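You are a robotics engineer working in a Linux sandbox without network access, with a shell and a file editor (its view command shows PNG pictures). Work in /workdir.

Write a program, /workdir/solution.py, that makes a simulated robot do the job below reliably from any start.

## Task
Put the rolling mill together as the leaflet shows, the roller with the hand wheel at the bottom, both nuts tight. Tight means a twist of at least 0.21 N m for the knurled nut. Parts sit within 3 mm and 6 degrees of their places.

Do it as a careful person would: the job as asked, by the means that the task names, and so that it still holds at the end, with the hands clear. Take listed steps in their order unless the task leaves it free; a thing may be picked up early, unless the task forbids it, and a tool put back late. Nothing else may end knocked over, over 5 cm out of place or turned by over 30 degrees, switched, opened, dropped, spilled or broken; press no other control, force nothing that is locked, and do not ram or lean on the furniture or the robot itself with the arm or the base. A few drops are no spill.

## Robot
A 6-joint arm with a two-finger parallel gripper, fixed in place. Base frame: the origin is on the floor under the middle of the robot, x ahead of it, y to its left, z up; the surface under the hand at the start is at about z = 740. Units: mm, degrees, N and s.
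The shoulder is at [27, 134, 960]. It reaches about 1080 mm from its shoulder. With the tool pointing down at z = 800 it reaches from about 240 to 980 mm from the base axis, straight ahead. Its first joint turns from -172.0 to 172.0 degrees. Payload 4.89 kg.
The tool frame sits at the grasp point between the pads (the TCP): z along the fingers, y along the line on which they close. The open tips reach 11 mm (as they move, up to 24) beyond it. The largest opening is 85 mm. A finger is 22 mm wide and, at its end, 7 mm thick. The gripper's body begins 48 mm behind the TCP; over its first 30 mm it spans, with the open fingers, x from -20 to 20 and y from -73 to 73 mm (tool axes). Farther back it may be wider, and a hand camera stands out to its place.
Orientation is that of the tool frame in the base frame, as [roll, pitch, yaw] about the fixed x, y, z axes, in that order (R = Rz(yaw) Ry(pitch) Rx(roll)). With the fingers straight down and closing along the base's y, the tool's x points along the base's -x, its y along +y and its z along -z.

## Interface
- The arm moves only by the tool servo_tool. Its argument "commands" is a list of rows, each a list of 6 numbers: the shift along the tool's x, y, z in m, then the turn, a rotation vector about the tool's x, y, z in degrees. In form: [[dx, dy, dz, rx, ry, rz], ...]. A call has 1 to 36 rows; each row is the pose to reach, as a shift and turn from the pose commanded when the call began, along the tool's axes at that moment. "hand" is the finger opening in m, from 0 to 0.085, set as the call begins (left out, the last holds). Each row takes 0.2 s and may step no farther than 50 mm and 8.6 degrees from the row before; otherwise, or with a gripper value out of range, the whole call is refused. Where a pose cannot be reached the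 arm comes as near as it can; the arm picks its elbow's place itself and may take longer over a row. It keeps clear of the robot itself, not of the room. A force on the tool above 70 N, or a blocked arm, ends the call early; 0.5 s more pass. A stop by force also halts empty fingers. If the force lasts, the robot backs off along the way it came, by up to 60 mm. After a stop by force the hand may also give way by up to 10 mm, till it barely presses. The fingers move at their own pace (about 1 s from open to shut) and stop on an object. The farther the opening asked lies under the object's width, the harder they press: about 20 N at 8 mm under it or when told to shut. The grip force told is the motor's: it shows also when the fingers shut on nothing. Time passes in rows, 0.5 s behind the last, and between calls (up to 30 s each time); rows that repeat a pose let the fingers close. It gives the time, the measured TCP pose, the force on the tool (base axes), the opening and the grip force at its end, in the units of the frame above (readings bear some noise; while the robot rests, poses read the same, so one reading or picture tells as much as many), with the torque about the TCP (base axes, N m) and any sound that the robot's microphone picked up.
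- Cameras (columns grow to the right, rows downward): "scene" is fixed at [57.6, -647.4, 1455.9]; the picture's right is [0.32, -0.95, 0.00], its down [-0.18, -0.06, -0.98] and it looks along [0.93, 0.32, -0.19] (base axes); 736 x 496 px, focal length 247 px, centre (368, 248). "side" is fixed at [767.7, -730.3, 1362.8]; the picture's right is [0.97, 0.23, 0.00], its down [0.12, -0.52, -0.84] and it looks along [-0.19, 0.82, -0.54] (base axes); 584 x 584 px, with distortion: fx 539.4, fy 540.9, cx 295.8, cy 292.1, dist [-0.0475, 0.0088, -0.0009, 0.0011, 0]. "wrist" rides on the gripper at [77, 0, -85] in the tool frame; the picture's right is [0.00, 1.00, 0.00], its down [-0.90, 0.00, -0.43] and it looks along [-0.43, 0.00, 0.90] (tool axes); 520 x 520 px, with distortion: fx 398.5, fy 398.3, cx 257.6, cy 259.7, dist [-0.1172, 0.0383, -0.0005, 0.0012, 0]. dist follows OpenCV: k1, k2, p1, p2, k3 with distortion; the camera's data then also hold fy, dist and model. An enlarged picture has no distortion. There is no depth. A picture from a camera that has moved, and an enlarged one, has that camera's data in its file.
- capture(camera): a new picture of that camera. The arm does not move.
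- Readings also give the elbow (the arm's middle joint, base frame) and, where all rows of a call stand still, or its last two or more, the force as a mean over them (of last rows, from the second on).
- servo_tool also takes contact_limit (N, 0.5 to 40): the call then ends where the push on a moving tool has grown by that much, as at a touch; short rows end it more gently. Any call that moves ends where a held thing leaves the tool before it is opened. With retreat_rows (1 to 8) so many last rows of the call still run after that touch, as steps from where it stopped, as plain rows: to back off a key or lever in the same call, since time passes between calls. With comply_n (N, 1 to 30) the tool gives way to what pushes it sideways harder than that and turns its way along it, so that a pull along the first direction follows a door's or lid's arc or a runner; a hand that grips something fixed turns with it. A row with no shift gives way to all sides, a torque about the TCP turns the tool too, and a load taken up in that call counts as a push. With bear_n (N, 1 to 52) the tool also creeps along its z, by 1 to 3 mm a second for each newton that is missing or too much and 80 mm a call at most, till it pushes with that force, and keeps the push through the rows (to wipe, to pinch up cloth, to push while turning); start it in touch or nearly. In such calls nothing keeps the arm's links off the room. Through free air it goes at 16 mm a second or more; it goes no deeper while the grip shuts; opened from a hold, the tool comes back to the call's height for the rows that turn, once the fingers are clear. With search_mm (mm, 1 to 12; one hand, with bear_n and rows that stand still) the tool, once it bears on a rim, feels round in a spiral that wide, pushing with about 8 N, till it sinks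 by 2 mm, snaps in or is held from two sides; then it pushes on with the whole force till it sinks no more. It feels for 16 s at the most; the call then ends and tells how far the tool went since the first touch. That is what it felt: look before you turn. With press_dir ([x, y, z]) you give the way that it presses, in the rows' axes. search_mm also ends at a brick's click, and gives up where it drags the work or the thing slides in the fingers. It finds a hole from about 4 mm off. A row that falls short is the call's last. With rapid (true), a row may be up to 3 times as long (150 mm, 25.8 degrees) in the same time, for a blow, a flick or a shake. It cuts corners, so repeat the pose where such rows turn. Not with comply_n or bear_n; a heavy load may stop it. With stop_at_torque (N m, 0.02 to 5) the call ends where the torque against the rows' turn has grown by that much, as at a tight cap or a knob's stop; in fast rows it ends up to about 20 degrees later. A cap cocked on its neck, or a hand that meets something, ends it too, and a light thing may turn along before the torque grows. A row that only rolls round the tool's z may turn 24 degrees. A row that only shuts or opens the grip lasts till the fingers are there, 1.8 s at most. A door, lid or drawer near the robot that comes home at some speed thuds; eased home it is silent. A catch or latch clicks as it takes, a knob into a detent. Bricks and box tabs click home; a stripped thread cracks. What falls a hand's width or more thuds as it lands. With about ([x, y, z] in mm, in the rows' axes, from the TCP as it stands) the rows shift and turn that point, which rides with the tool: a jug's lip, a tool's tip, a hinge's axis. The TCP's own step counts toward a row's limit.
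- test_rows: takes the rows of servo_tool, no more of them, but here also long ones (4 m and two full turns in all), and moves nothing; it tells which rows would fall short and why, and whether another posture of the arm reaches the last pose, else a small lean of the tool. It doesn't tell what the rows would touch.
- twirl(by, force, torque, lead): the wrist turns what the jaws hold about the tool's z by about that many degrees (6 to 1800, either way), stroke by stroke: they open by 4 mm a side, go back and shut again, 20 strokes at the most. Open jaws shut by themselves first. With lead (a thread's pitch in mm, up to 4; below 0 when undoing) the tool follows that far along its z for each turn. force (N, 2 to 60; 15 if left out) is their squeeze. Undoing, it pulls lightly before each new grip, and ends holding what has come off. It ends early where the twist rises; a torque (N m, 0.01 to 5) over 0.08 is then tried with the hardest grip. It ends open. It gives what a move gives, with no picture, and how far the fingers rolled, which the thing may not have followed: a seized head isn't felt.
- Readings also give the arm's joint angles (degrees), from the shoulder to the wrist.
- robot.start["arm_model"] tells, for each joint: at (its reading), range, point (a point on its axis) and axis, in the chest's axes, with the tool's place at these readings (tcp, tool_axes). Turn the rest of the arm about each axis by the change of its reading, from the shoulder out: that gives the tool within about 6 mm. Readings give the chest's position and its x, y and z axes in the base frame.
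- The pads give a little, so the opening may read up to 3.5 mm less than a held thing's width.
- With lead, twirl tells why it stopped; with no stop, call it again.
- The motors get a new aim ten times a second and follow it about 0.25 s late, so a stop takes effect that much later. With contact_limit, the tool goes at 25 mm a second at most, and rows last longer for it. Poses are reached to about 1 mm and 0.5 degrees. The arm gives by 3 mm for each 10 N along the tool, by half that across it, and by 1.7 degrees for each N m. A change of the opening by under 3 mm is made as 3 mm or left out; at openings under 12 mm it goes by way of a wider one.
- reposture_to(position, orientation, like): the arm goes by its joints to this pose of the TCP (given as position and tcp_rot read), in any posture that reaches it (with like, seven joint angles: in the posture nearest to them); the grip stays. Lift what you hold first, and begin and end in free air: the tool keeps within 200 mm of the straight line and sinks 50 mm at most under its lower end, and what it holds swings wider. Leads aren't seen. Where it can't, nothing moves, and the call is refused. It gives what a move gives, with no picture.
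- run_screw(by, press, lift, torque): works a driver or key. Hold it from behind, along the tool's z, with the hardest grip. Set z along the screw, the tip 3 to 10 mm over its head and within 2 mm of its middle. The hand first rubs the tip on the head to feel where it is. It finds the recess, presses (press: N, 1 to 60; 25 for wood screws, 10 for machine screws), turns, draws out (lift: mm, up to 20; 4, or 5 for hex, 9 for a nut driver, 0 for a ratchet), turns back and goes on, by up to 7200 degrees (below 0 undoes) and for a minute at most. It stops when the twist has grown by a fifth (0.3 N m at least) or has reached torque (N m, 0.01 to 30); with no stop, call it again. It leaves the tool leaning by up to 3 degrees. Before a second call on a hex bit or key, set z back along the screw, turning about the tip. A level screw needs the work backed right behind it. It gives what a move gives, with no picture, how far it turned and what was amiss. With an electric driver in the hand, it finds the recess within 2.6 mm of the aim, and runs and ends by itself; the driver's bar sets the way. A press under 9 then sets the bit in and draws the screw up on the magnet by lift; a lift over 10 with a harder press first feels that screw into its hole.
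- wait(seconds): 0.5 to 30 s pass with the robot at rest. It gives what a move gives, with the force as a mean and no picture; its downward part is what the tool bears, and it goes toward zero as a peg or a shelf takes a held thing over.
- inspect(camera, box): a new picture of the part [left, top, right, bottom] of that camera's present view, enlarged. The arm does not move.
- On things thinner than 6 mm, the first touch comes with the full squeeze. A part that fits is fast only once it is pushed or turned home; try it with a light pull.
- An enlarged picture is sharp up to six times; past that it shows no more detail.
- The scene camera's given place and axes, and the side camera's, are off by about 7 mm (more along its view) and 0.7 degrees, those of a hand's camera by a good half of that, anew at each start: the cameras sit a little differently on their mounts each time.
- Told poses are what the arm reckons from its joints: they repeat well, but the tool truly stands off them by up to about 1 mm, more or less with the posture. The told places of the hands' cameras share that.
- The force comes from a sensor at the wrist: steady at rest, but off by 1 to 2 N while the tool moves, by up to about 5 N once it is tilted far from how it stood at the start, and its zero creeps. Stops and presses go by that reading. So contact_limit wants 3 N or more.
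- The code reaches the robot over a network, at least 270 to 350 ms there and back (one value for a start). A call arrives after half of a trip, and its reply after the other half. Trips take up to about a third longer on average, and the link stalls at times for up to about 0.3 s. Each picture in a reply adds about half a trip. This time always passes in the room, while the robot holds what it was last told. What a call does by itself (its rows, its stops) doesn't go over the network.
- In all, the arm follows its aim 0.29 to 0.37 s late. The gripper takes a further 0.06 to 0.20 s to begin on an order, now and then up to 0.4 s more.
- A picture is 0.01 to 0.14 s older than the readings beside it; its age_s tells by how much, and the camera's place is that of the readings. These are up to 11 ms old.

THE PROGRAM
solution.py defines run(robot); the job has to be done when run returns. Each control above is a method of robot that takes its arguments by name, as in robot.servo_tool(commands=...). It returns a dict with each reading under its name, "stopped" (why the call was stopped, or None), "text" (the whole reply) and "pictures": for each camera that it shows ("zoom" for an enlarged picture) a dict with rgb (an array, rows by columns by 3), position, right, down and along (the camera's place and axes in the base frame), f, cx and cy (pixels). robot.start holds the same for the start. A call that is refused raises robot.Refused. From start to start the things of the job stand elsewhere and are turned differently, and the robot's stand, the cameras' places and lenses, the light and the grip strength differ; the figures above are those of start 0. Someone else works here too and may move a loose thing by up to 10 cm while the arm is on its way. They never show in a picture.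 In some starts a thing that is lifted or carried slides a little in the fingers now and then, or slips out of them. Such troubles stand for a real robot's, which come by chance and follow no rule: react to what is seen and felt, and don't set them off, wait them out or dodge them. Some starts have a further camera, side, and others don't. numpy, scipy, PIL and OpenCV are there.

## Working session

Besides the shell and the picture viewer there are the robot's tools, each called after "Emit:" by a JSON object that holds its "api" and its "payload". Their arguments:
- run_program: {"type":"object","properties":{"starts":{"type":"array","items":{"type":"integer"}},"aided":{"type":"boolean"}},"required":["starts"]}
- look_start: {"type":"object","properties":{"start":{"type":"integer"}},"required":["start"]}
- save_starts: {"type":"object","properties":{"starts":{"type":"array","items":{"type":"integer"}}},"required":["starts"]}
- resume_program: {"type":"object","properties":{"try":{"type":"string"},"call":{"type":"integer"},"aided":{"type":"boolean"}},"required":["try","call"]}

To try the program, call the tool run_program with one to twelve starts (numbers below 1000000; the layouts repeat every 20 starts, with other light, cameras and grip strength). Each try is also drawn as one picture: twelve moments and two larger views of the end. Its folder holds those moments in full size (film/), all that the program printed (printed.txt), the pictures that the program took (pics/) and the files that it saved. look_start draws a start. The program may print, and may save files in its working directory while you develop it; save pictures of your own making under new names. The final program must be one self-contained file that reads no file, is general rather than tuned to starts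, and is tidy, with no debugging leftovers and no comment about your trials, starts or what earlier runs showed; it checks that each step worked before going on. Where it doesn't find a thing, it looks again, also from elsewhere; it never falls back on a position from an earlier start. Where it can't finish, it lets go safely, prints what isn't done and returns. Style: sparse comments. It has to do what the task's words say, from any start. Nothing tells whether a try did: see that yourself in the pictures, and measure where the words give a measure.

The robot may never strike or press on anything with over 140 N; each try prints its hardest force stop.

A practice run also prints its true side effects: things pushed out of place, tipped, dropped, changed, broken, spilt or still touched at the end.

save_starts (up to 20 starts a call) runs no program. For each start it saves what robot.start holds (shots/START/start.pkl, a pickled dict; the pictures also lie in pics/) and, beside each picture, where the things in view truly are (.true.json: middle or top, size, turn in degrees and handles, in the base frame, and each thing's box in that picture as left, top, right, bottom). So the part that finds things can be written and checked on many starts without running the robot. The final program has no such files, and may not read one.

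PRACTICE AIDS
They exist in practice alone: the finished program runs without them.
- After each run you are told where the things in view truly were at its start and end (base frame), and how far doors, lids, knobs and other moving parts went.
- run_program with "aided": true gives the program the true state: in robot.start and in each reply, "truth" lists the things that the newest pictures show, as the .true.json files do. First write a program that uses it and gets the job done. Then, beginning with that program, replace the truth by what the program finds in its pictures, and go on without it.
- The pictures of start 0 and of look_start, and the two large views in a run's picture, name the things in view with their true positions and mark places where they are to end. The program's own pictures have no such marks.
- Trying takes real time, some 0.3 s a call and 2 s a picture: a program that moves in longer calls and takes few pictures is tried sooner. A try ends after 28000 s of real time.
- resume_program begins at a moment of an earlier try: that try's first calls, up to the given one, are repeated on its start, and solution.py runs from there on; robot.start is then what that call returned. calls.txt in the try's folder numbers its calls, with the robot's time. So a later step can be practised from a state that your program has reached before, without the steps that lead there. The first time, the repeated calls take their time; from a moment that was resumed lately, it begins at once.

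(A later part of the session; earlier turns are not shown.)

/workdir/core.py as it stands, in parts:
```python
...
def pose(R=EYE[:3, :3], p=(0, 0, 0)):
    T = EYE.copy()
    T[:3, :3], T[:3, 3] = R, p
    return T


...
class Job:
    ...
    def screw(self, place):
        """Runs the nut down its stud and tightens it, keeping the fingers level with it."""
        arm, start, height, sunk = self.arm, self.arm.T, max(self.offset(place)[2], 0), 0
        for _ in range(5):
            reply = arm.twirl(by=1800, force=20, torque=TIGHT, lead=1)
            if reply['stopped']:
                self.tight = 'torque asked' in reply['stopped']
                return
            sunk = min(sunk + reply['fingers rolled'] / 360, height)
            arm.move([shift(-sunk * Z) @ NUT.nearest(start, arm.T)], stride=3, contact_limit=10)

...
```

Emit:
{"api": "run_program", "payload": {"starts": [120,121,122,123,124,125,126,127,128,129,130,131]}}

```text
start 120: the program ran to its end; ended at 1465 s after 587 calls; force stops 0; side effects: none; picture: runs/009_start120/film.png
truly, at the start (base frame, mm): bronze saddle middle [555.0, -88.0, 758.0], turned 17.0 degrees; bronze saddle middle [723.0, 52.0, 758.0], turned 114.0 degrees; spring block middle [672.0, -206.0, 765.0], turned -72.0 degrees; spring block middle [909.0, 5.0, 756.0], turned 149.0 degrees; pressure block middle [686.0, -16.0, 759.0], turned 0.0 degrees; pressure block middle [789.0, 85.0, 750.0], turned -86.0 degrees; plain roller middle [505.0, 262.0, 780.0], turned -136.0 degrees; pattern roller middle [436.0, 210.0, 780.0], turned -135.0 degrees; mill yoke middle [390.0, 136.0, 764.0], turned -45.0 degrees; feed table middle [723.0, -168.0, 763.0], turned -45.0 degrees; knurled nut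 middle [611.0, -153.0, 756.0], turned -60.0 degrees; knurled nut middle [671.0, -117.0, 756.0], turned -45.0 degrees; mill frame middle [599.0, 76.0, 808.0], turned -45.0 degrees; beige job board middle [574.0, 51.0, 760.0], turned -45.0 degrees; rolling mill leaflet middle [776.0, 274.0, 873.0], turned -44.0 degrees
truly, at the end (base frame, mm): bronze saddle middle [636.0, 53.0, 788.0], turned 135.0 degrees; bronze saddle middle [576.0, 112.0, 788.0], turned 135.0 degrees; spring block middle [576.0, 112.0, 813.0], turned -45.0 degrees; spring block middle [635.0, 53.0, 813.0], turned 135.0 degrees; pressure block middle [576.0, 112.0, 840.0], turned 134.0 degrees; pressure block middle [636.0, 53.0, 840.0], turned 135.0 degrees; plain roller middle [614.0, 75.0, 796.0], turned -147.0 degrees; pattern roller middle [606.0, 83.0, 829.0], turned -138.0 degrees; mill yoke middle [606.0, 82.0, 856.0], turned -45.0 degrees; feed table middle [464.0, 12.0, 753.0], turned -40.0 degrees; knurled nut middle [622.0, 40.0, 868.0], turned -114.0 degrees; knurled nut middle [590.0, 126.0, 868.0], turned -33.0 degrees; beige job board middle [574.0, 51.0, 760.0], turned -45.0 degrees; mill frame middle [599.0, 76.0, 808.0], turned -45.0 degrees; rolling mill leaflet middle [776.0, 274.0, 873.0], turned -44.0 degrees
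Starting the step anew: the feed table has slid too far in the fingers.
Starting the step anew: the feed table could not be turned upright.
Starting the step anew: the feed table could not be turned upright.
Starting the step anew: the feed table could not be turned upright.
Starting the step anew: the feed table could not be turned upright.
Starting the step anew: the feed table could not be turned upright.
Starting the step anew: the feed table could not be turned upright.
Stopped: the feed table could not be fitted. Not fitted: feed table.

start 121: the program ran to its end; ended at 1613 s after 653 calls; force stops 0; side effects: none; picture: runs/009_start121/film.png
truly, at the start (base frame, mm): bronze saddle middle [797.0, -110.0, 758.0], turned 50.0 degrees; bronze saddle middle [677.0, 258.0, 749.0], turned 63.0 degrees; spring block middle [565.0, 32.0, 765.0], turned -146.0 degrees; spring block middle [864.0, 81.0, 750.0], turned -174.0 degrees; pressure block middle [606.0, -36.0, 759.0], turned 46.0 degrees; pressure block middle [820.0, -17.0, 759.0], turned -173.0 degrees; plain roller middle [505.0, 333.0, 780.0], turned -136.0 degrees; pattern roller middle [436.0, 281.0, 780.0], turned -135.0 degrees; mill yoke middle [390.0, 206.0, 764.0], turned -45.0 degrees; feed table middle [723.0, -98.0, 763.0], turned -45.0 degrees; knurled nut middle [692.0, -31.0, 756.0], turned -8.0 degrees; knurled nut middle [695.0, -145.0, 756.0], turned -85.0 degrees; mill frame middle [599.0, 146.0, 808.0], turned -45.0 degrees; beige job board middle [574.0, 122.0, 760.0], turned -45.0 degrees
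truly, at the end (base frame, mm): bronze saddle middle [636.0, 124.0, 788.0], turned 135.0 degrees; bronze saddle middle [577.0, 183.0, 788.0], turned 135.0 degrees; spring block middle [577.0, 183.0, 813.0], turned -45.0 degrees; spring block middle [636.0, 124.0, 813.0], turned -45.0 degrees; pressure block middle [576.0, 183.0, 840.0], turned 136.0 degrees; pressure block middle [636.0, 124.0, 840.0], turned 135.0 degrees; plain roller middle [614.0, 146.0, 796.0], turned -147.0 degrees; pattern roller middle [606.0, 153.0, 829.0], turned -140.0 degrees; mill yoke middle [606.0, 154.0, 856.0], turned -46.0 degrees; feed table middle [723.0, -98.0, 763.0], turned -45.0 degrees; knurled nut middle [590.0, 197.0, 868.0], turned 3.0 degrees; knurled nut middle [590.0, 197.0, 883.0], turned -75.0 degrees; mill frame middle [599.0, 146.0, 808.0], turned -45.0 degrees; beige job board middle [574.0, 122.0, 760.0], turned -45.0 degrees; rolling mill leaflet middle [801.0, 324.0, 873.0], turned -46.0 degrees
Starting the step anew: the spring block could not be turned upright.
Starting the step anew: the spring block could not be turned upright.
Starting the step anew: the spring block could not be turned upright.
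Starting the step anew: the spring block could not be turned upright.
Starting the step anew: the spring block could not be turned upright.
Starting the step anew: the fingers did not get hold of the spring block.
Starting the step anew: the knurled nut is no longer where it was.
Starting the step anew: the knurled nut is no longer where it was.
Starting the step anew: the hand could not line up with the knurled nut.
Starting the step anew: the knurled nut has slid too far in the fingers.
Starting the step anew: the hand could not line up with the knurled nut.
Starting the step anew: the knurled nut has slid too far in the fingers.
Stopped: the knurled nut could not be fitted. Not fitted: knurled nut, knurled nut, feed table.

start 122: the program ran to its end; ended at 865 s after 282 calls; force stops 0; side effects: none; picture: runs/009_start122/film.png
truly, at the start (base frame, mm): bronze saddle middle [524.0, -405.0, 757.0], turned 24.0 degrees; bronze saddle middle [736.0, -35.0, 758.0], turned 161.0 degrees; spring block middle [476.0, -287.0, 765.0], turned -71.0 degrees; spring block middle [734.0, -389.0, 765.0], turned 166.0 degrees; pressure block middle [524.0, -151.0, 759.0], turned -5.0 degrees; pressure block middle [758.0, -326.0, 755.0], turned -63.0 degrees; plain roller middle [692.0, 129.0, 780.0], turned 179.0 degrees; pattern roller middle [607.0, 140.0, 780.0], turned -180.0 degrees; mill yoke middle [522.0, 120.0, 764.0], turned -90.0 degrees; feed table middle [542.0, -330.0, 763.0], turned -90.0 degrees; knurled nut middle [427.0, -185.0, 754.0], turned -93.0 degrees; knurled nut middle [455.0, -236.0, 756.0], turned -163.0 degrees
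truly, at the end (base frame, mm): bronze saddle middle [637.0, -111.0, 788.0], turned 90.0 degrees; bronze saddle middle [637.0, -28.0, 788.0], turned 90.0 degrees; spring block middle [637.0, -28.0, 813.0], turned -90.0 degrees; spring block middle [637.0, -111.0, 813.0], turned 90.0 degrees; pressure block middle [637.0, -27.0, 840.0], turned 90.0 degrees; pressure block middle [637.0, -112.0, 840.0], turned -91.0 degrees; plain roller middle [637.0, -81.0, 796.0], turned 168.0 degrees; pattern roller middle [637.0, -70.0, 829.0], turned 177.0 degrees; mill yoke middle [637.0, -70.0, 856.0], turned -90.0 degrees; feed table middle [542.0, -330.0, 763.0], turned -90.0 degrees; knurled nut middle [432.0, -183.0, 754.0], turned -68.0 degrees; knurled nut middle [656.0, -28.0, 868.0], turned -122.0 degrees; mill frame middle [627.0, -70.0, 808.0], turned -90.0 degrees; beige job board middle [592.0, -70.0, 760.0], turned -90.0 degrees
Starting the step anew: the bronze saddle slipped out of the fingers.
Starting the step anew: no knurled nut was found that the hand has room to take.
Starting the step anew: the knurled nut slipped out of the fingers.
Starting the step anew: no knurled nut was found that the hand has room to take.
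Starting the step anew: no knurled nut was found that the hand has room to take.
Starting the step anew: no knurled nut was found that the hand has room to take.
Starting the step anew: no knurled nut was found that the hand has room to take.
Starting the step anew: no knurled nut was found that the hand has room to take.
Stopped: the knurled nut could not be fitted. Not fitted: knurled nut, feed table.

start 123: the program ran to its end; ended at 850 s after 256 calls; force stops 0; side effects: none; picture: runs/009_start123/film.png
truly, at the start (base frame, mm): bronze saddle middle [773.0, -204.0, 758.0], turned 139.0 degrees; bronze saddle middle [746.0, 64.0, 758.0], turned 95.0 degrees; spring block middle [740.0, -57.0, 765.0], turned 57.0 degrees; spring block middle [755.0, 163.0, 761.0], turned 116.0 degrees; pressure block middle [537.0, 25.0, 759.0], turned -125.0 degrees; pressure block middle [834.0, -20.0, 759.0], turned 92.0 degrees; plain roller middle [540.0, 297.0, 780.0], turned -136.0 degrees; pattern roller middle [472.0, 245.0, 780.0], turned -135.0 degrees; mill yoke middle [426.0, 171.0, 764.0], turned -45.0 degrees; feed table middle [758.0, -133.0, 763.0], turned -45.0 degrees; knurled nut middle [598.0, -37.0, 756.0], turned -173.0 degrees; knurled nut middle [702.0, -186.0, 756.0], turned 127.0 degrees
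truly, at the end (base frame, mm): bronze saddle middle [671.0, 89.0, 788.0], turned 135.0 degrees; bronze saddle middle [612.0, 148.0, 788.0], turned -45.0 degrees; spring block middle [612.0, 148.0, 813.0], turned 135.0 degrees; spring block middle [671.0, 89.0, 813.0], turned 135.0 degrees; pressure block middle [612.0, 148.0, 840.0], turned -45.0 degrees; pressure block middle [671.0, 88.0, 840.0], turned 135.0 degrees; plain roller middle [650.0, 110.0, 796.0], turned -148.0 degrees; pattern roller middle [642.0, 118.0, 829.0], turned -141.0 degrees; mill yoke middle [642.0, 118.0, 856.0], turned -45.0 degrees; feed table middle [612.0, 89.0, 809.0], turned 135.0 degrees; knurled nut middle [625.0, 161.0, 868.0], turned 177.0 degrees; knurled nut middle [658.0, 75.0, 868.0], turned 117.0 degrees; mill frame middle [634.0, 111.0, 808.0], turned -45.0 degrees; beige job board middle [610.0, 86.0, 760.0], turned -45.0 degrees; rolling mill leaflet middle [860.0, 250.0, 873.0], turned -44.0 degrees
The mill is put together and both nuts are tight.

start 124: the program ran to its end; ended at 975 s after 276 calls; force stops 0; side effects: none; picture: runs/009_start124/film.png
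truly, at the start (base frame, mm): bronze saddle middle [523.0, 67.0, 758.0], turned 178.0 degrees; bronze saddle middle [684.0, 239.0, 755.0], turned 167.0 degrees; spring block middle [486.0, -55.0, 750.0], turned -31.0 degrees; spring block middle [849.0, 7.0, 765.0], turned 105.0 degrees; pressure block middle [795.0, -121.0, 759.0], turned -59.0 degrees; pressure block middle [718.0, 151.0, 759.0], turned -141.0 degrees; plain roller middle [505.0, 333.0, 780.0], turned -136.0 degrees; pattern roller middle [436.0, 281.0, 780.0], turned -135.0 degrees; mill yoke middle [390.0, 206.0, 764.0], turned -45.0 degrees; feed table middle [723.0, -98.0, 763.0], turned -45.0 degrees; knurled nut middle [658.0, -57.0, 756.0], turned 5.0 degrees; knurled nut middle [653.0, -151.0, 756.0], turned 173.0 degrees
truly, at the end (base frame, mm): bronze saddle middle [576.0, 183.0, 788.0], turned 135.0 degrees; bronze saddle middle [636.0, 124.0, 788.0], turned 135.0 degrees; spring block middle [577.0, 184.0, 813.0], turned -45.0 degrees; spring block middle [636.0, 124.0, 813.0], turned 135.0 degrees; pressure block middle [636.0, 124.0, 840.0], turned -45.0 degrees; pressure block middle [577.0, 183.0, 840.0], turned -45.0 degrees; plain roller middle [614.0, 145.0, 796.0], turned -147.0 degrees; pattern roller middle [606.0, 154.0, 829.0], turned -138.0 degrees; mill yoke middle [606.0, 154.0, 856.0], turned -45.0 degrees; feed table middle [577.0, 124.0, 809.0], turned -45.0 degrees; knurled nut middle [590.0, 197.0, 868.0], turned 12.0 degrees; knurled nut middle [622.0, 110.0, 868.0], turned -176.0 degrees; mill frame middle [599.0, 146.0, 808.0], turned -45.0 degrees; beige job board middle [574.0, 122.0, 760.0], turned -45.0 degrees; rolling mill leaflet middle [787.0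, 323.0, 873.0], turned -46.0 degrees
The mill is put together and both nuts are tight.

start 125: the program ran to its end; ended at 1027 s after 288 calls; force stops 0; side effects: none; picture: runs/009_start125/film.png
truly, at the start (base frame, mm): bronze saddle middle [950.0, -189.0, 756.0], turned 76.0 degrees; bronze saddle middle [809.0, -4.0, 758.0], turned 116.0 degrees; spring block middle [581.0, -91.0, 765.0], turned 90.0 degrees; spring block middle [884.0, -1.0, 765.0], turned -141.0 degrees; pressure block middle [718.0, -103.0, 759.0], turned -124.0 degrees; pressure block middle [871.0, 49.0, 755.0], turned -35.0 degrees; plain roller middle [611.0, 227.0, 780.0], turned -136.0 degrees; pattern roller middle [542.0, 175.0, 780.0], turned -135.0 degrees; mill yoke middle [496.0, 100.0, 764.0], turned -45.0 degrees; feed table middle [829.0, -204.0, 763.0], turned -45.0 degrees; knurled nut middle [728.0, -173.0, 756.0], turned 165.0 degrees; knurled nut middle [746.0, -250.0, 756.0], turned 41.0 degrees; mill frame middle [705.0, 40.0, 808.0], turned -45.0 degrees; beige job board middle [680.0, 16.0, 760.0], turned -45.0 degrees; rolling mill leaflet middle [883.0, 235.0, 873.0], turned -44.0 degrees
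truly, at the end (base frame, mm): bronze saddle middle [742.0, 17.0, 788.0], turned 135.0 degrees; bronze saddle middle [682.0, 77.0, 788.0], turned 136.0 degrees; spring block middle [683.0, 77.0, 813.0], turned 135.0 degrees; spring block middle [742.0, 17.0, 813.0], turned 135.0 degrees; pressure block middle [683.0, 77.0, 840.0], turned -45.0 degrees; pressure block middle [742.0, 18.0, 840.0], turned -45.0 degrees; plain roller middle [720.0, 39.0, 796.0], turned -147.0 degrees; pattern roller middle [712.0, 47.0, 829.0], turned -141.0 degrees; mill yoke middle [713.0, 47.0, 856.0], turned -45.0 degrees; feed table middle [683.0, 18.0, 809.0], turned -45.0 degrees; knurled nut middle [696.0, 90.0, 868.0], turned 172.0 degrees; knurled nut middle [728.0, 4.0, 868.0], turned 31.0 degrees; mill frame middle [705.0, 40.0, 808.0], turned -45.0 degrees; beige job board middle [680.0, 15.0, 760.0], turned -45.0 degrees; rolling mill leaflet middle [883.0, 235.0, 873.0], turned -44.0 degrees
Starting the step anew: the pressure block slipped out of the fingers.
Starting the step anew: the feed table slipped out of the fingers.
The mill is put together and both nuts are tight.

start 126: the program ran to its end; ended at 901 s after 257 calls; force stops 0; side effects: none; picture: runs/009_start126/film.png
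truly, at the start (base frame, mm): bronze saddle middle [663.0, -91.0, 758.0], turned 81.0 degrees; bronze saddle middle [1044.0, -51.0, 755.0], turned 178.0 degrees; spring block middle [882.0, -277.0, 765.0], turned 142.0 degrees; spring block middle [917.0, 35.0, 765.0], turned -95.0 degrees; pressure block middle [790.0, -175.0, 759.0], turned 40.0 degrees; pressure block middle [933.0, -45.0, 759.0], turned -56.0 degrees; plain roller middle [681.0, 227.0, 780.0], turned -136.0 degrees; pattern roller middle [613.0, 175.0, 780.0], turned -135.0 degrees; mill yoke middle [567.0, 100.0, 764.0], turned -45.0 degrees; feed table middle [899.0, -204.0, 763.0], turned -45.0 degrees; knurled nut middle [842.0, -93.0, 756.0], turned 40.0 degrees; knurled nut middle [844.0, -251.0, 756.0], turned 57.0 degrees; mill frame middle [776.0, 40.0, 808.0], turned -45.0 degrees; beige job board middle [751.0, 16.0, 760.0], turned -45.0 degrees; rolling mill leaflet middle [908.0, 279.0, 873.0], turned -40.0 degrees
truly, at the end (base frame, mm): bronze saddle middle [753.0, 77.0, 788.0], turned 135.0 degrees; bronze saddle middle [812.0, 18.0, 788.0], turned -45.0 degrees; spring block middle [813.0, 18.0, 813.0], turned 135.0 degrees; spring block middle [753.0, 77.0, 813.0], turned -45.0 degrees; pressure block middle [812.0, 18.0, 840.0], turned -45.0 degrees; pressure block middle [753.0, 77.0, 840.0], turned -45.0 degrees; plain roller middle [791.0, 39.0, 796.0], turned -147.0 degrees; pattern roller middle [783.0, 48.0, 829.0], turned -137.0 degrees; mill yoke middle [783.0, 48.0, 856.0], turned -45.0 degrees; feed table middle [753.0, 18.0, 809.0], turned -45.0 degrees; knurled nut middle [767.0, 90.0, 868.0], turned 63.0 degrees; knurled nut middle [799.0, 4.0, 868.0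], turned 61.0 degrees; mill frame middle [776.0, 40.0, 808.0], turned -45.0 degrees; beige job board middle [751.0, 16.0, 760.0], turned -45.0 degrees; rolling mill leaflet middle [908.0, 279.0, 873.0], turned -40.0 degrees
Starting the step anew: the knurled nut is no longer where it was.
The mill is put together and both nuts are tight.

start 127: the program ran to its end; ended at 1680 s after 580 calls; force stops 0; side effects: none; picture: runs/009_start127/film.png
truly, at the start (base frame, mm): bronze saddle middle [294.0, -487.0, 758.0], turned 61.0 degrees; bronze saddle middle [616.0, -666.0, 750.0], turned 18.0 degrees; spring block middle [334.0, -610.0, 765.0], turned 89.0 degrees; spring block middle [615.0, -601.0, 756.0], turned -80.0 degrees; pressure block middle [310.0, -804.0, 759.0], turned 120.0 degrees; pressure block middle [666.0, -767.0, 750.0], turned 131.0 degrees; plain roller middle [542.0, -322.0, 780.0], turned 179.0 degrees; pattern roller middle [457.0, -310.0, 780.0], turned -180.0 degrees; mill yoke middle [372.0, -330.0, 764.0], turned -90.0 degrees; feed table middle [392.0, -780.0, 763.0], turned -90.0 degrees; knurled nut middle [365.0, -662.0, 756.0], turned -45.0 degrees; knurled nut middle [336.0, -732.0, 756.0], turned -102.0 degrees; beige job board middle [442.0, -520.0, 760.0], turned -90.0 degrees; mill frame middle [477.0, -520.0, 808.0], turned -90.0 degrees
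truly, at the end (base frame, mm): bronze saddle middle [488.0, -478.0, 788.0], turned 90.0 degrees; bronze saddle middle [487.0, -562.0, 788.0], turned 89.0 degrees; spring block middle [487.0, -562.0, 813.0], turned 90.0 degrees; spring block middle [488.0, -478.0, 813.0], turned -90.0 degrees; pressure block middle [487.0, -562.0, 840.0], turned 90.0 degrees; pressure block middle [487.0, -478.0, 840.0], turned -89.0 degrees; plain roller middle [487.0, -532.0, 796.0], turned 167.0 degrees; pattern roller middle [487.0, -520.0, 829.0], turned 179.0 degrees; mill yoke middle [488.0, -520.0, 856.0], turned -90.0 degrees; feed table middle [446.0, -520.0, 809.0], turned -90.0 degrees; knurled nut middle [506.0, -478.0, 868.0], turned -40.0 degrees; knurled nut middle [468.0, -562.0, 868.0], turned -109.0 degrees; mill frame middle [477.0, -520.0, 808.0], turned -90.0 degrees; beige job board middle [442.0, -520.0, 760.0], turned -90.0 degrees; rolling mill leaflet middle [756.0, -512.0, 873.0], turned -87.0 degrees
Starting the step anew: the fingers did not get hold of the pressure block.
Starting the step anew: the fingers did not get hold of the pressure block.
Starting the step anew: the fingers did not get hold of the pressure block.
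The mill is put together and both nuts are tight.

start 128: the program ran to its end; ended at 824 s after 242 calls; force stops 0; side effects: none; picture: runs/009_start128/film.png
truly, at the start (base frame, mm): bronze saddle middle [535.0, 81.0, 758.0], turned 117.0 degrees; bronze saddle middle [994.0, -76.0, 755.0], turned -65.0 degrees; spring block middle [663.0, -175.0, 765.0], turned -8.0 degrees; spring block middle [870.0, 61.0, 756.0], turned 27.0 degrees; pressure block middle [858.0, -149.0, 759.0], turned 7.0 degrees; pressure block middle [764.0, 142.0, 759.0], turned 87.0 degrees; plain roller middle [575.0, 262.0, 780.0], turned -136.0 degrees; pattern roller middle [507.0, 210.0, 780.0], turned -135.0 degrees; mill yoke middle [461.0, 136.0, 764.0], turned -45.0 degrees; feed table middle [793.0, -168.0, 763.0], turned -45.0 degrees; knurled nut middle [667.0, -90.0, 756.0], turned 156.0 degrees; knurled nut middle [736.0, -132.0, 756.0], turned -67.0 degrees
truly, at the end (base frame, mm): bronze saddle middle [647.0, 112.0, 788.0], turned 135.0 degrees; bronze saddle middle [706.0, 53.0, 788.0], turned -46.0 degrees; spring block middle [706.0, 53.0, 813.0], turned -45.0 degrees; spring block middle [647.0, 112.0, 813.0], turned 135.0 degrees; pressure block middle [706.0, 53.0, 840.0], turned -45.0 degrees; pressure block middle [647.0, 112.0, 840.0], turned 135.0 degrees; plain roller middle [685.0, 74.0, 796.0], turned -147.0 degrees; pattern roller middle [677.0, 83.0, 829.0], turned -135.0 degrees; mill yoke middle [677.0, 83.0, 856.0], turned -45.0 degrees; feed table middle [647.0, 53.0, 809.0], turned -45.0 degrees; knurled nut middle [660.0, 126.0, 868.0], turned 161.0 degrees; knurled nut middle [693.0, 40.0, 868.0], turned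 -92.0 degrees; mill frame middle [670.0, 76.0, 808.0], turned -45.0 degrees; beige job board middle [645.0, 51.0, 760.0], turned -45.0 degrees; rolling mill leaflet middle [847.0, 270.0, 873.0], turned -45.0 degrees
The mill is put together and both nuts are tight.

start 129: the program ran to its end; ended at 1112 s after 391 calls; force stops 0; side effects: none; picture: runs/009_start129/film.png
truly, at the start (base frame, mm): bronze saddle middle [611.0, -88.0, 758.0], turned -69.0 degrees; bronze saddle middle [868.0, -99.0, 758.0], turned -101.0 degrees; spring block middle [798.0, -332.0, 765.0], turned 133.0 degrees; spring block middle [707.0, 113.0, 765.0], turned -83.0 degrees; pressure block middle [762.0, -295.0, 759.0], turned -14.0 degrees; pressure block middle [961.0, -185.0, 755.0], turned 78.0 degrees; plain roller middle [575.0, 191.0, 780.0], turned -136.0 degrees; pattern roller middle [507.0, 139.0, 780.0], turned -135.0 degrees; mill yoke middle [461.0, 65.0, 764.0], turned -45.0 degrees; feed table middle [793.0, -239.0, 763.0], turned -45.0 degrees; knurled nut middle [721.0, -169.0, 756.0], turned 136.0 degrees; knurled nut middle [661.0, -260.0, 752.0], turned 165.0 degrees; rolling mill leaflet middle [778.0, 245.0, 873.0], turned -46.0 degrees; mill frame middle [670.0, 5.0, 808.0], turned -45.0 degrees
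truly, at the end (base frame, mm): bronze saddle middle [647.0, 42.0, 788.0], turned -45.0 degrees; bronze saddle middle [706.0, -18.0, 788.0], turned -45.0 degrees; spring block middle [707.0, -18.0, 813.0], turned 135.0 degrees; spring block middle [647.0, 42.0, 813.0], turned -45.0 degrees; pressure block middle [647.0, 42.0, 840.0], turned 135.0 degrees; pressure block middle [706.0, -18.0, 840.0], turned 135.0 degrees; plain roller middle [685.0, 3.0, 796.0], turned -148.0 degrees; pattern roller middle [677.0, 12.0, 829.0], turned -140.0 degrees; mill yoke middle [676.0, 13.0, 856.0], turned -45.0 degrees; feed table middle [647.0, -17.0, 809.0], turned -45.0 degrees; knurled nut middle [660.0, 55.0, 868.0], turned 172.0 degrees; knurled nut middle [693.0, -31.0, 868.0], turned 115.0 degrees; mill frame middle [670.0, 5.0, 808.0], turned -45.0 degrees; beige job board middle [645.0, -20.0, 760.0], turned -45.0 degrees; rolling mill leaflet middle [778.0, 245.0, 873.0], turned -46.0 degrees
Starting the step anew: the pressure block slipped out of the fingers.
Starting the step anew: the fingers did not get hold of the pressure block.
Starting the step anew: the fingers did not get hold of the pressure block.
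Starting the step anew: the pressure block slipped out of the fingers.
Starting the step anew: the knurled nut is no longer where it was.
Starting the step anew: the feed table slipped out of the fingers.
Starting the step anew: the feed table could not be turned upright.
The mill is put together and both nuts are tight.

start 130: the program ran to its end; ended at 1216 s after 459 calls; force stops 0; side effects: none; picture: runs/009_start130/film.png
truly, at the start (base frame, mm): bronze saddle middle [565.0, 95.0, 758.0], turned -8.0 degrees; bronze saddle middle [871.0, 141.0, 749.0], turned -140.0 degrees; spring block middle [687.0, -16.0, 765.0], turned -136.0 degrees; spring block middle [800.0, 201.0, 761.0], turned -15.0 degrees; pressure block middle [713.0, -165.0, 755.0], turned -40.0 degrees; pressure block middle [757.0, 264.0, 750.0], turned -100.0 degrees; plain roller middle [611.0, 297.0, 780.0], turned -136.0 degrees; pattern roller middle [542.0, 245.0, 780.0], turned -135.0 degrees; mill yoke middle [496.0, 171.0, 764.0], turned -45.0 degrees; feed table middle [829.0, -133.0, 763.0], turned -45.0 degrees; knurled nut middle [646.0, -101.0, 753.0], turned -37.0 degrees; knurled nut middle [758.0, -37.0, 756.0], turned -80.0 degrees
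truly, at the end (base frame, mm): bronze saddle middle [683.0, 148.0, 788.0], turned -45.0 degrees; bronze saddle middle [742.0, 88.0, 788.0], turned -45.0 degrees; spring block middle [742.0, 88.0, 813.0], turned 135.0 degrees; spring block middle [683.0, 148.0, 813.0], turned -45.0 degrees; pressure block middle [742.0, 88.0, 840.0], turned -45.0 degrees; pressure block middle [682.0, 148.0, 840.0], turned 135.0 degrees; plain roller middle [720.0, 110.0, 796.0], turned -147.0 degrees; pattern roller middle [712.0, 118.0, 829.0], turned -137.0 degrees; mill yoke middle [712.0, 118.0, 856.0], turned -46.0 degrees; feed table middle [829.0, -133.0, 763.0], turned -45.0 degrees; knurled nut middle [696.0, 161.0, 883.0], turned 15.0 degrees; knurled nut middle [696.0, 161.0, 868.0], turned -69.0 degrees; beige job board middle [680.0, 86.0, 760.0], turned -45.0 degrees; mill frame middle [705.0, 111.0, 808.0], turned -45.0 degrees; rolling mill leaflet middle [892.0, 298.0, 873.0], turned -45.0 degrees
Starting the step anew: the knurled nut has slid too far in the fingers.
Starting the step anew: no knurled nut was found that the hand has room to take.
Starting the step anew: no knurled nut was found that the hand has room to take.
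Starting the step anew: no knurled nut was found that the hand has room to take.
Starting the step anew: no knurled nut was found that the hand has room to take.
Starting the step anew: the knurled nut is no longer where it was.
Stopped: the knurled nut could not be fitted. Not fitted: knurled nut, knurled nut, feed table.

start 131: the program ran to its end; ended at 985 s after 315 calls; force stops 0; side effects: none; picture: runs/009_start131/film.png
truly, at the start (base frame, mm): bronze saddle middle [681.0, -59.0, 758.0], turned 139.0 degrees; bronze saddle middle [1030.0, -191.0, 753.0], turned 152.0 degrees; spring block middle [743.0, -265.0, 761.0], turned 123.0 degrees; spring block middle [935.0, 20.0, 750.0], turned 128.0 degrees; pressure block middle [729.0, -217.0, 759.0], turned 99.0 degrees; pressure block middle [827.0, 111.0, 750.0], turned 69.0 degrees; plain roller middle [646.0, 191.0, 780.0], turned -136.0 degrees; pattern roller middle [578.0, 139.0, 780.0], turned -135.0 degrees; mill yoke middle [532.0, 65.0, 764.0], turned -45.0 degrees; feed table middle [864.0, -239.0, 763.0], turned -45.0 degrees; knurled nut middle [784.0, -151.0, 756.0], turned -150.0 degrees; knurled nut middle [781.0, -307.0, 753.0], turned 23.0 degrees; mill frame middle [740.0, 5.0, 808.0], turned -45.0 degrees; beige job board middle [716.0, -20.0, 760.0], turned -45.0 degrees; rolling mill leaflet middle [917.0, 205.0, 873.0], turned -46.0 degrees
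truly, at the end (base frame, mm): bronze saddle middle [718.0, 42.0, 788.0], turned 135.0 degrees; bronze saddle middle [777.0, -18.0, 788.0], turned 135.0 degrees; spring block middle [777.0, -17.0, 813.0], turned 135.0 degrees; spring block middle [718.0, 42.0, 813.0], turned -45.0 degrees; pressure block middle [777.0, -18.0, 840.0], turned 136.0 degrees; pressure block middle [718.0, 42.0, 840.0], turned 135.0 degrees; plain roller middle [756.0, 4.0, 796.0], turned -147.0 degrees; pattern roller middle [748.0, 12.0, 829.0], turned -135.0 degrees; mill yoke middle [748.0, 13.0, 856.0], turned -45.0 degrees; feed table middle [718.0, -17.0, 809.0], turned -45.0 degrees; knurled nut middle [731.0, 55.0, 868.0], turned -149.0 degrees; knurled nut middle [764.0, -31.0, 868.0], turned 61.0 degrees; mill frame middle [740.0, 5.0, 808.0], turned -45.0 degrees; beige job board middle [716.0, -20.0, 760.0], turned -45.0 degrees; rolling mill leaflet middle [921.0, 208.0, 873.0], turned -46.0 degrees
Starting the step anew: the bronze saddle slipped out of the fingers.
The mill is put together and both nuts are tight.
```

```bash
cd /workdir; cp -r src tmp/src_v2; for s in 120 121 122 123 124 125 126 127 128 129 130 131; do echo "== $s grip $(grep -m1 -o 'g=[1-9][0-9]\.[0-9]' runs/009_start$s/log.txt)"; grep twirl runs/009_start$s/log.txt | sed -E "s/.*t=([0-9]+) p=\[[^,]*,[^,]*, ([0-9.]*)\].*g=[0-9.]+ /\1 z=\2 /; s/fingers rolled//; s/strokes//; s/STOP the twist at the wrist rose to the torque asked for/TQ/" | tr -d "{}':" | tr '\n' '|'; echo; done
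```

```text
== 120 grip g=27.5
556 z=894.6   1050.0,  7|620 z=892.0   900.0,  6|692 z=890.0 TQ  442.0,  8|790 z=894.3   1060.0,  7|855 z=892.0   900.0,  6|891 z=891.6 TQ  203.0,  4|
== 121 grip g=19.4
1046 z=893.3   1040.0,  7|1110 z=890.0   900.0,  6|1187 z=889.6   650.0,  8|1267 z=887.7   906.0,  7|1337 z=888.8   790.0,  7|
== 122 grip g=25.0
560 z=893.0   1070.0,  7|626 z=889.4   900.0,  6|688 z=888.4   720.0,  6|763 z=887.3   900.0,  6|814 z=888.2 TQ  239.0,  5|
== 123 grip g=39.6
505 z=893.2   1050.0,  7|571 z=890.7   900.0,  6|608 z=889.5 TQ  199.0,  4|706 z=893.7   1060.0,  7|773 z=890.4   900.0,  6|810 z=890.2 TQ  199.0,  4|
== 124 grip g=22.8
524 z=892.7   1040.0,  7|588 z=890.9   910.0,  6|668 z=890.2 TQ  697.0,  8|765 z=892.8   1050.0,  7|829 z=891.1   900.0,  6|895 z=889.8   551.0,  7|936 z=888.9 TQ  307.0,  5|
== 125 grip g=30.8
564 z=893.2   1050.0,  7|630 z=890.4   910.0,  6|697 z=889.3   540.0,  7|738 z=889.4 TQ  262.0,  4|837 z=893.2   1060.0,  7|903 z=891.7   900.0,  6|969 z=889.1 TQ  509.0,  7|
== 126 grip g=27.7
525 z=893.3   1050.0,  7|589 z=891.6   900.0,  6|636 z=890.1 TQ  229.0,  5|730 z=893.6   1060.0,  7|795 z=890.2   900.0,  6|865 z=890.2 TQ  376.0,  8|
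== 127 grip g=44.7
1339 z=894.6   1070.0,  7|1406 z=890.9   900.0,  6|1444 z=890.9 TQ  201.0,  4|1540 z=892.2   1070.0,  7|1607 z=890.4   900.0,  6|1644 z=889.1 TQ  201.0,  4|
== 128 grip g=41.7
482 z=894.3   1050.0,  7|548 z=891.4   900.0,  6|587 z=890.6 TQ  225.0,  4|682 z=893.8   1060.0,  7|748 z=891.7   900.0,  6|786 z=891.0 TQ  200.0,  4|
== 129 grip g=44.4
628 z=895.7   1060.0,  7|694 z=894.0   900.0,  6|732 z=893.2 TQ  201.0,  4|830 z=894.6   1070.0,  7|898 z=892.1   900.0,  6|936 z=890.6 TQ  201.0,  4|
== 130 grip g=22.1
545 z=892.5   1050.0,  7|610 z=890.8   900.0,  6|680 z=889.5   721.0,  7|748 z=888.7   597.0,  6|819 z=888.8   567.0,  8|
== 131 grip g=44.3
610 z=893.3   1060.0,  7|678 z=890.5   900.0,  6|716 z=889.9 TQ  200.0,  4|841 z=894.6   1020.0,  7|910 z=892.8   900.0,  6|948 z=891.3 TQ  256.0,  4|
```

```bash
cd /workdir; sed -n '/^approach: feed table/,$p' runs/009_start120/log.txt | grep -v '^  \[' | head -24 | cut -c1-200; echo; sed -n '/^sits: True yoke/,$p' runs/009_start130/log.txt | grep -v '^  \[.* servo_tool.*g=[0-9.]*  $' | head -70 | cut -c1-230
```

```text
approach: feed table direct w=60 open=76 cost=0 lean=20
take: [   0.      0.     14.86  116.4  -116.4   -20.53]
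sight_part: True [   0.51    0.     14.09  116.17 -116.13  -20.7 ] v278 feed table=0.89
refit_mill: True [607.    81.83 749.23   0.04   0.02 -45.27] v278 feed table=0.89 mill frame=0.83
aim: TROUBLE the feed table has slid too far in the fingers v278 feed table=0.89 mill frame=0.83
PRINT Starting the step anew: the feed table has slid too far in the fingers.
sight_part: True [   0.45   -0.     14.21  116.34 -116.19  -20.73] v281 feed table=0.93
set_down: [ -49.99 -150.44    8.32    0.15   -0.1     5.06]
survey: 
    feed table [ -49.99 -150.44    8.32] tilt 0
refresh: True [ -50.02 -151.32    3.63   -0.34   -0.03    5.22] v289 feed table=0.93
refresh: True [ -49.61 -151.69    3.57   -0.78    0.21    5.31] v291 feed table=0.98
approach: feed table rest [0. 0. 0.] w=60 open=76 cost=12 lean=1
take: [ -0.     0.    18.86 127.28 127.28   0.  ]
sight_part: True [ -0.27   0.06  18.43 127.31 126.96   0.48] v297 feed table=0.95
set_down: [ -50.1  -150.24    3.97    0.3     0.22 -174.67]
refresh: True [ -49.86 -150.27    3.52   -0.27   -1.16 -174.69] v303 feed table=0.98
approach: feed table rest [0. 0. 0.] w=60 open=76 cost=12 lean=1
take: [   0.     -0.     18.86 -127.28 -127.28   -0.  ]
sight_part: True [ -0.31   0.08  18.88 127.33 126.86   0.51] v309 feed table=0.95
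set_down: [ -50.65 -150.17    3.81    0.11    0.13 -174.62]
refresh: True [ -50.29 -150.34    3.74   -0.18   -1.07 -174.7 ] v315 feed table=0.98
approach: feed table rest [0. 0. 0.] w=60 open=76 cost=12 lean=1
take: [   0.      0.     18.86 -127.28 -127.28   -0.  ]

sits: True yoke [ 0.09 -0.15 -0.01 -0.04  0.78 -0.3 ] 0.78 rivals 1:0.66 10:0.25 12:0.25 14:0.22 20:0.10 26:0.06 -0:0.78 v208 mill frame=0.70 yoke=0.78 real 1499
survey:
  [209] servo_tool 7 {'hand': 0.0437} t=456 p=[756.2, -35.8, 832.8] F=[-0.3, 1.0, 0.4] op=43.7 g=0.1  {"joints allow a turn about the tool's z of": [160.0, -190.0]}
refresh: True [ 142.54  -76.71    7.61    0.07    0.03 -149.7 ] v210 knurled nut=0.77
approach: knurled nut direct w=27.7 open=43.7 cost=0 lean=0
  [211] servo_tool 3 {} t=459 p=[756.6, -37.1, 817.8] F=[-0.2, 0.7, 0.5] op=43.7 g=0.1  {"joints allow a turn about the tool's z of": [160.0, -190.0]}
  [212] servo_tool 12 {'contact_limit': 6} t=462 p=[757.0, -36.9, 777.7] F=[0.2, 0.9, 0.7] op=43.7 g=0.0  {"joints allow a turn about the tool's z of": [160.0, -190.0]}
  [213] servo_tool 1 {'hand': 0.0137} t=464 p=[757.0, -36.8, 777.7] F=[0.0, 0.7, 0.4] op=27.7 g=22.3  {"joints allow a turn about the tool's z of": [160.0, -190.0]}
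take: [   0.     -0.     20.88   68.88 -166.3     0.  ]
  [214] servo_tool 9 {'contact_limit': 20} t=467 p=[757.4, -36.8, 817.4] F=[-0.1, 1.1, -0.3] op=27.7 g=22.1  {"joints allow a turn about the tool's z of": [160.0, -190.0]}
  [215] servo_tool 16 {} t=471 p=[694.9, 161.6, 907.8] F=[0.1, 0.6, -0.3] op=27.7 g=21.1  {"joints allow a turn about the tool's z of": [170.0, -170.0]}
sight_part: True [ -0.29  -0.02  20.89 -68.86 166.23   0.13] v216 knurled nut=0.93
refit_mill: True [710.78 118.78 748.97  -0.03   0.04 -44.83] v216 knurled nut=0.93 mill frame=0.69
  [217] servo_tool 3 {} t=474 p=[694.6, 161.4, 899.4] F=[0.0, 0.8, 0.2] op=27.7 g=21.6  {"joints allow a turn about the tool's z of": [170.0, -170.0]}
sight_part: True [ -0.27  -0.04  20.84 -68.81 166.13   0.26] v218 knurled nut=0.91
refit_mill: True [710.85 118.96 748.9   -0.01   0.03 -44.83] v218 knurled nut=0.91 mill frame=0.69
  [219] servo_tool 3 {} t=476 p=[694.6, 161.5, 899.3] F=[-0.3, 0.9, 0.0] op=27.7 g=21.6  {"joints allow a turn about the tool's z of": [170.0, -170.0]}
aim: [-42.   19.  129.6  -0.    0.    0. ]
  [220] servo_tool 13 {'contact_limit': 7} t=479 p=[694.8, 161.4, 895.9] F=[0.2, 0.9, 0.9] op=27.3 g=21.8 STOP stopped in row 9: the force on the tool changed by as much as was asked; the commanded pose now lies on the row's line,
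lower: end -1.5 got 6.6
  [221] twirl 0 {'by': 1800, 'force': 20, 'torque': 0.33, 'lead': 1} t=545 p=[695.1, 161.3, 892.5] F=[-0.2, 1.0, 0.4] op=41.7 g=0.0  {'fingers rolled': 1050.0, 'strokes': 7}
  [222] servo_tool 2 {'contact_limit': 10} t=547 p=[695.3, 161.4, 892.4] F=[-0.1, 1.2, 0.7] op=41.7 g=0.0  {"joints allow a turn about the tool's z of": [20.0, -320.0]}
  [223] twirl 0 {'by': 1800, 'force': 20, 'torque': 0.33, 'lead': 1} t=610 p=[696.0, 161.3, 890.8] F=[-0.3, 1.0, 1.0] op=41.7 g=0.0  {'fingers rolled': 900.0, 'strokes': 6}
  [224] servo_tool 2 {'contact_limit': 10} t=612 p=[694.8, 161.8, 890.8] F=[-0.2, 1.0, 0.8] op=41.7 g=0.0  {"joints allow a turn about the tool's z of": [20.0, -320.0]}
  [225] twirl 0 {'by': 1800, 'force': 20, 'torque': 0.33, 'lead': 1} t=680 p=[695.3, 161.6, 889.5] F=[-0.4, 0.7, 0.6] op=41.3 g=0.1  {'fingers rolled': 721.0, 'strokes': 7}
  [226] servo_tool 2 {'contact_limit': 10} t=682 p=[694.6, 161.1, 888.9] F=[-0.1, 1.0, 0.7] op=41.3 g=0.1  {"joints allow a turn about the tool's z of": [20.0, -320.0]}
  [227] twirl 0 {'by': 1800, 'force': 20, 'torque': 0.33, 'lead': 1} t=748 p=[695.7, 161.3, 888.7] F=[-0.5, 0.9, 1.1] op=42.5 g=0.1  {'fingers rolled': 597.0, 'strokes': 6}
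  [228] servo_tool 2 {'contact_limit': 10} t=750 p=[694.1, 161.6, 889.2] F=[-0.5, 1.2, 1.0] op=42.5 g=0.0  {"joints allow a turn about the tool's z of": [140.0, -200.0]}
  [229] twirl 0 {'by': 1800, 'force': 20, 'torque': 0.33, 'lead': 1} t=819 p=[695.8, 161.0, 888.8] F=[-0.3, 1.2, 0.7] op=41.7 g=0.1  {'fingers rolled': 567.0, 'strokes': 8}
  [230] servo_tool 2 {'contact_limit': 10} t=820 p=[694.5, 161.6, 889.0] F=[-0.5, 0.9, 1.0] op=41.7 g=0.0  {"joints allow a turn about the tool's z of": [110.0, -230.0]}
  [231] servo_tool 1 {'hand': 0.0357} t=822 p=[694.5, 161.6, 889.0] F=[-0.6, 1.3, 0.9] op=35.5 g=0.1  {"joints allow a turn about the tool's z of": [110.0, -230.0]}
  [232] servo_tool 5 {} t=824 p=[694.9, 161.8, 944.1] F=[-0.4, 1.4, 0.6] op=35.5 g=0.1  {"joints allow a turn about the tool's z of": [110.0, -230.0]}
  [233] servo_tool 8 {'hand': 0.085} t=826 p=[706.1, 226.1, 1042.4] F=[-0.2, 1.1, 0.3] op=85.0 g=0.0  {"joints allow a turn about the tool's z of": [60.0, -280.0]}
identify: False [-160.66  110.99    7.97] v235 knurled nut=0.38
identify: True [ 104.31 -193.05    7.98] v236 knurled nut=0.75
search_mill: knurled nut True
  [237] servo_tool 16 {'hand': 0.085} t=834 p=[648.5, 76.6, 1071.3] F=[-0.4, 1.2, 1.0] op=85.0 g=0.1  {"joints allow a turn about the tool's z of": [180.0, -170.0]}
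identify: True [ 101.59 -200.96    7.98] v239 knurled nut=0.73
  [240] servo_tool 7 {'hand': 0.085} t=838 p=[533.4, 259.5, 1079.4] F=[-0.5, 1.0, 0.8] op=85.0 g=0.1  {"joints allow a turn about the tool's z of": [160.0, -180.0]}
  [242] servo_tool 12 {'hand': 0.085} t=842 p=[823.5, -67.9, 1071.4] F=[-0.8, 0.6, 1.1] op=85.0 g=0.1  {"joints allow a turn about the tool's z of": [170.0, -180.0]}
  [244] servo_tool 6 {'hand': 0.085} t=845 p=[669.6, -28.9, 984.3] F=[0.2, 0.9, 1.2] op=85.0 g=0.0  {"joints allow a turn about the tool's z of": [150.0, -200.0]}
  [246] servo_tool 6 {'hand': 0.085} t=848 p=[808.2, 103.2, 984.0] F=[-0.3, 0.5, 1.3] op=85.0 g=0.1  {"joints allow a turn about the tool's z of": [150.0, -190.0]}
identify: True [257.78 -96.49  15.15] v248 feed table=0.88
  [249] servo_tool 17 {'hand': 0.085} t=855 p=[963.9, -205.2, 943.4] F=[-2.1, -1.5, 1.8] op=85.0 g=0.2  {"joints allow a turn about the tool's z of": [80.0, -260.0]}
identify: False [338.84 -27.44   8.13] v251 knurled nut=0.24
identify: False [337.42  43.11   8.16] v252 knurled nut=0.24
  [253] servo_tool 8 {'hand': 0.085} t=860 p=[891.5, -180.0, 985.2] F=[-0.2, 1.7, 0.9] op=85.0 g=0.1  {"joints allow a turn about the tool's z of": [90.0, -250.0]}
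  [255] servo_tool 13 {'hand': 0.085} t=864 p=[583.0, 138.3, 984.4] F=[-0.2, 1.7, 1.0] op=85.0 g=0.1  {"joints allow a turn about the tool's z of": [30.0, -310.0]}
identify: True [ 101.21 -193.8     7.98] v257 knurled nut=0.71
identify: False [-210.55 -252.11    7.83] v258 knurled nut=0.42
identify: False [   1.78 -175.54    7.94] v259 knurled nut=0.44
  [260] servo_tool 7 {'hand': 0.085} t=871 p=[731.5, 289.5, 985.0] F=[-0.6, 1.1, 0.8] op=85.0 g=0.1  {"joints allow a turn about the tool's z of": [20.0, -330.0]}
identify: False [-158.36  114.99    7.97] v262 knurled nut=0.28
identify: False [-233.97  114.6     7.94] v263 knurled nut=0.27
identify: False [-280.67  115.14    7.92] v264 knurled nut=0.32
identify: False [ 58.18 112.71   8.06] v265 knurled nut=0.34
  [266] servo_tool 7 {'hand': 0.085} t=879 p=[504.9, 372.1, 985.4] F=[-0.2, 1.9, 0.9] op=85.0 g=0.1  {"joints allow a turn about the tool's z of": [0.0, -340.0]}
identify: False [-335.1  -251.97    7.77] v268 knurled nut=0.36
identify: False [-405.75 -245.52    7.75] v269 knurled nut=0.41
survey: 
    knurled nut [ 102.61 -194.73   10.95] tilt 56
  [270] servo_tool 16 {'hand': 0.0437} t=886 p=[612.6, -127.7, 816.9] F=[-2.1, -1.6, 2.0] op=44.5 g=0.1  {"joints allow a turn about the tool's z of": [90.0, -250.0]}
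refresh: True [ 107.93 -201.88    4.59   30.4   -51.1   110.29] v271 knurled nut=0.86
approach: knurled nut rest [0. 0. 0.] w=27.7 open=43.7 cost=0 lean=35
  [272] servo_tool 3 {} t=890 p=[618.6, -123.4, 802.2] F=[-1.8, -1.4, 1.7] op=44.5 g=0.0  {"joints allow a turn about the tool's z of": [90.0, -250.0]}
  [273] servo_tool 11 {'contact_limit': 6} t=893 p=[636.3, -108.6, 769.7] F=[-2.1, -1.3, 1.8] op=44.5 g=0.0  {"joints allow a turn about the tool's z of": [80.0, -260.0]}
  [274] servo_tool 1 {'hand': 0.0137} t=894 p=[636.2, -108.6, 769.7] F=[-1.9, -1.3, 2.1] op=28.1 g=21.4  {"joints allow a turn about the tool's z of": [80.0, -260.0]}
take: [  0.45  -0.    20.32 178.46   0.   -23.49]
  [275] servo_tool 9 {'contact_limit': 20} t=897 p=[636.2, -108.4, 809.3] F=[-1.6, -0.7, 0.7] op=28.1 g=21.8  {"joints allow a turn about the tool's z of": [80.0, -260.0]}
  [276] servo_tool 14 {} t=901 p=[544.3, 79.9, 806.1] F=[-0.2, 2.5, 0.5] op=28.1 g=21.8  {"joints allow a turn about the tool's z of": [50.0, -290.0]}
```

```bash
cd /workdir; cat > lg.sh <<'E'
#!/bin/bash
# lg.sh run from-regex nlines [calls]
sed -n "/$2/,\$p" runs/$1/log.txt | sed -E 's/\{"joints allow.*//; s/; the commanded pose.*//; s/the force on the tool changed by as much as was asked/touch/; s/  +/ /g; s/servo_tool //' | if [ -z "$4" ]; then grep -v -E '^ \[.*g=[0-9.]+ ?$'; else cat; fi | grep -v -E '^(refit_mill: True|survey:$)' | head -$3 | cut -c1-170
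E
chmod +x lg.sh; ./lg.sh 009_start121 '^survey' 14; ./lg.sh 009_start121 '^sits: True spring' 26; echo; ./lg.sh 009_start121 '^PRINT.*did not get hold of the spring' 16
```

```text
survey: 
 feed table [265.7 -95.7 6.21] tilt 2 
 spring block [ 56.79 -115.45 17.95] tilt 0 
 pressure block [ 134.07 -134.44 10.91] tilt 0 
 spring block [233.4 130.75 2.23] tilt 90 
 pressure block [272. 30.98 10.51] tilt 0 
 bronze saddle [-24.54 123.48 1.02] tilt 0 
 knurled nut [ 273.47 -148.03 9.4 ] tilt 0 
 knurled nut [190.65 -70.22 8.88] tilt 0 
 plain roller [-210.13 54.15 31.25] tilt 0 
 pattern roller [-209.96 -30.82 31.18] tilt 0 
 yoke [-189.82 -116.1 15.25] tilt 1 
 bronze saddle [321.53 -50.87 7.38] tilt 180
refresh: True [-23.35 124.22 0.85 0.13 -0.08 -71.89] v27 bronze saddle=0.93
sits: True spring block [ 0.1 -0.09 -0.02 0.65 0.45 0.03] 0.92 rivals 6:0.58 8:0.45 13:0.36 16:0.30 21:0.25 25:0.26 -0:0.92 v115 mill frame=0.90 spring block=0.92 real 83
refresh: True [233.29 131.71 2.06 -39.8 83.36 40.13] v117 spring block=0.97
approach: spring block rest [ 0. 90. 0.] w=32 open=48 cost=24 lean=0
take: [ 0. 0. 24.29 0. -90. -0. ]
sight_part: True [ -0.79 0.03 24.86 -0.19 -89.94 0.23] v123 spring block=0.91
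 [125] 11 {'contact_limit': 4} t=269 p=[477.7, 68.4, 784.4] F=[-0.4, 0.4, 1.7] op=31.9 g=19.7 STOP stopped in row 10: touch
set_down: [ -29.92 -149.31 10.45 -34.89 84.91 35.64]
refresh: True [ -30. -150.01 10.49 -35.1 84.85 35.44] v129 spring block=0.95
approach: spring block rest [ 0. 90. 0.] w=32 open=48 cost=0 lean=0
take: [ 0. -0. 18.29 -127.28 -0. -127.28]
sight_part: True [ -0.67 -0.01 18.36 -127.54 -0.09 -126.98] v135 spring block=0.90
 [137] 11 {'contact_limit': 4} t=291 p=[477.3, 68.5, 777.7] F=[0.1, 0.0, 1.1] op=31.7 g=19.9 STOP stopped in row 10: touch
set_down: [ -30.35 -149.67 10.26 100.64 41.98 -101.01]
refresh: True [ -30.45 -150.24 10.25 100.83 42.13 -100.75] v141 spring block=0.94
approach: spring block rest [ 0. 90. 0.] w=32 open=48 cost=0 lean=0
take: [ 0. 0. 18.29 -0. -90. -0. ]
sight_part: True [ -0.38 -0. 18.28 -0.03 -89.73 0.05] v147 spring block=0.89
 [149] 11 {'contact_limit': 4} t=313 p=[477.8, 68.9, 777.8] F=[-0.4, -0.3, 1.0] op=31.7 g=20.0 STOP stopped in row 11: touch
set_down: [ -30.5 -149.23 10.44 -35.17 85.12 35.42]
refresh: True [ -30.43 -149.97 10.45 -35.13 84.84 35.47] v153 spring block=0.94
approach: spring block rest [ 0. 90. 0.] w=32 open=48 cost=0 lean=0
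take: [ -0. 0. 18.29 -0. -90. 0. ]
sight_part: True [ -0.41 -0.01 18.4 0.05 -90.16 -0.03] v159 spring block=0.89
 [161] 11 {'contact_limit': 4} t=336 p=[478.5, 68.2, 777.7] F=[-0.2, 0.0, 1.0] op=31.7 g=19.6 STOP stopped in row 11: touch
set_down: [ -29.5 -149.23 10.22 -35.11 84.77 35.41]
PRINT Starting the step anew: the spring block could not be turned upright.

PRINT Starting the step anew: the fingers did not get hold of the spring block.
identify: True [ 39.81 -155.16 7.68] v387 spring block=0.88
survey: 
 spring block [ 45.82 -152.5 11.05] tilt 90
refresh: True [ 46.61 -151.57 10.58 101.27 41.65 -100.84] v389 spring block=0.95
approach: spring block rest [0. 0. 0.] w=32 open=48 cost=12 lean=45
take: [ 0. 0. 21.29 0. -135. -0. ]
sight_part: True [ -0.38 -0.01 21.49 0.01 -134.7 -0.01] v395 spring block=0.91
 [397] 11 {'contact_limit': 4} t=779 p=[466.2, 79.0, 780.2] F=[0.6, 0.9, 1.9] op=31.9 g=19.9 STOP stopped in row 11: touch
set_down: [ -29.89 -148.89 16.27 0.15 -0.08 5.1 ]
refresh: True [ -29.87 -149.9 16.81 0.15 -0.18 5.03] v401 spring block=0.95
approach: spring block direct w=20.8 open=36.8 cost=0 lean=0
take: [ 0. -0. 27.02 -127.28 127.28 0. ]
sight_part: True [ -0.04 0.03 26.99 126.9 -127.55 -0.4 ] v407 spring block=0.91
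sight_part: True [ -0.02 0.01 26.97 126.99 -127.52 -0.54] v409 spring block=0.90
aim: [ 42. -0. 121.5 -0. -0. -0. ]
```

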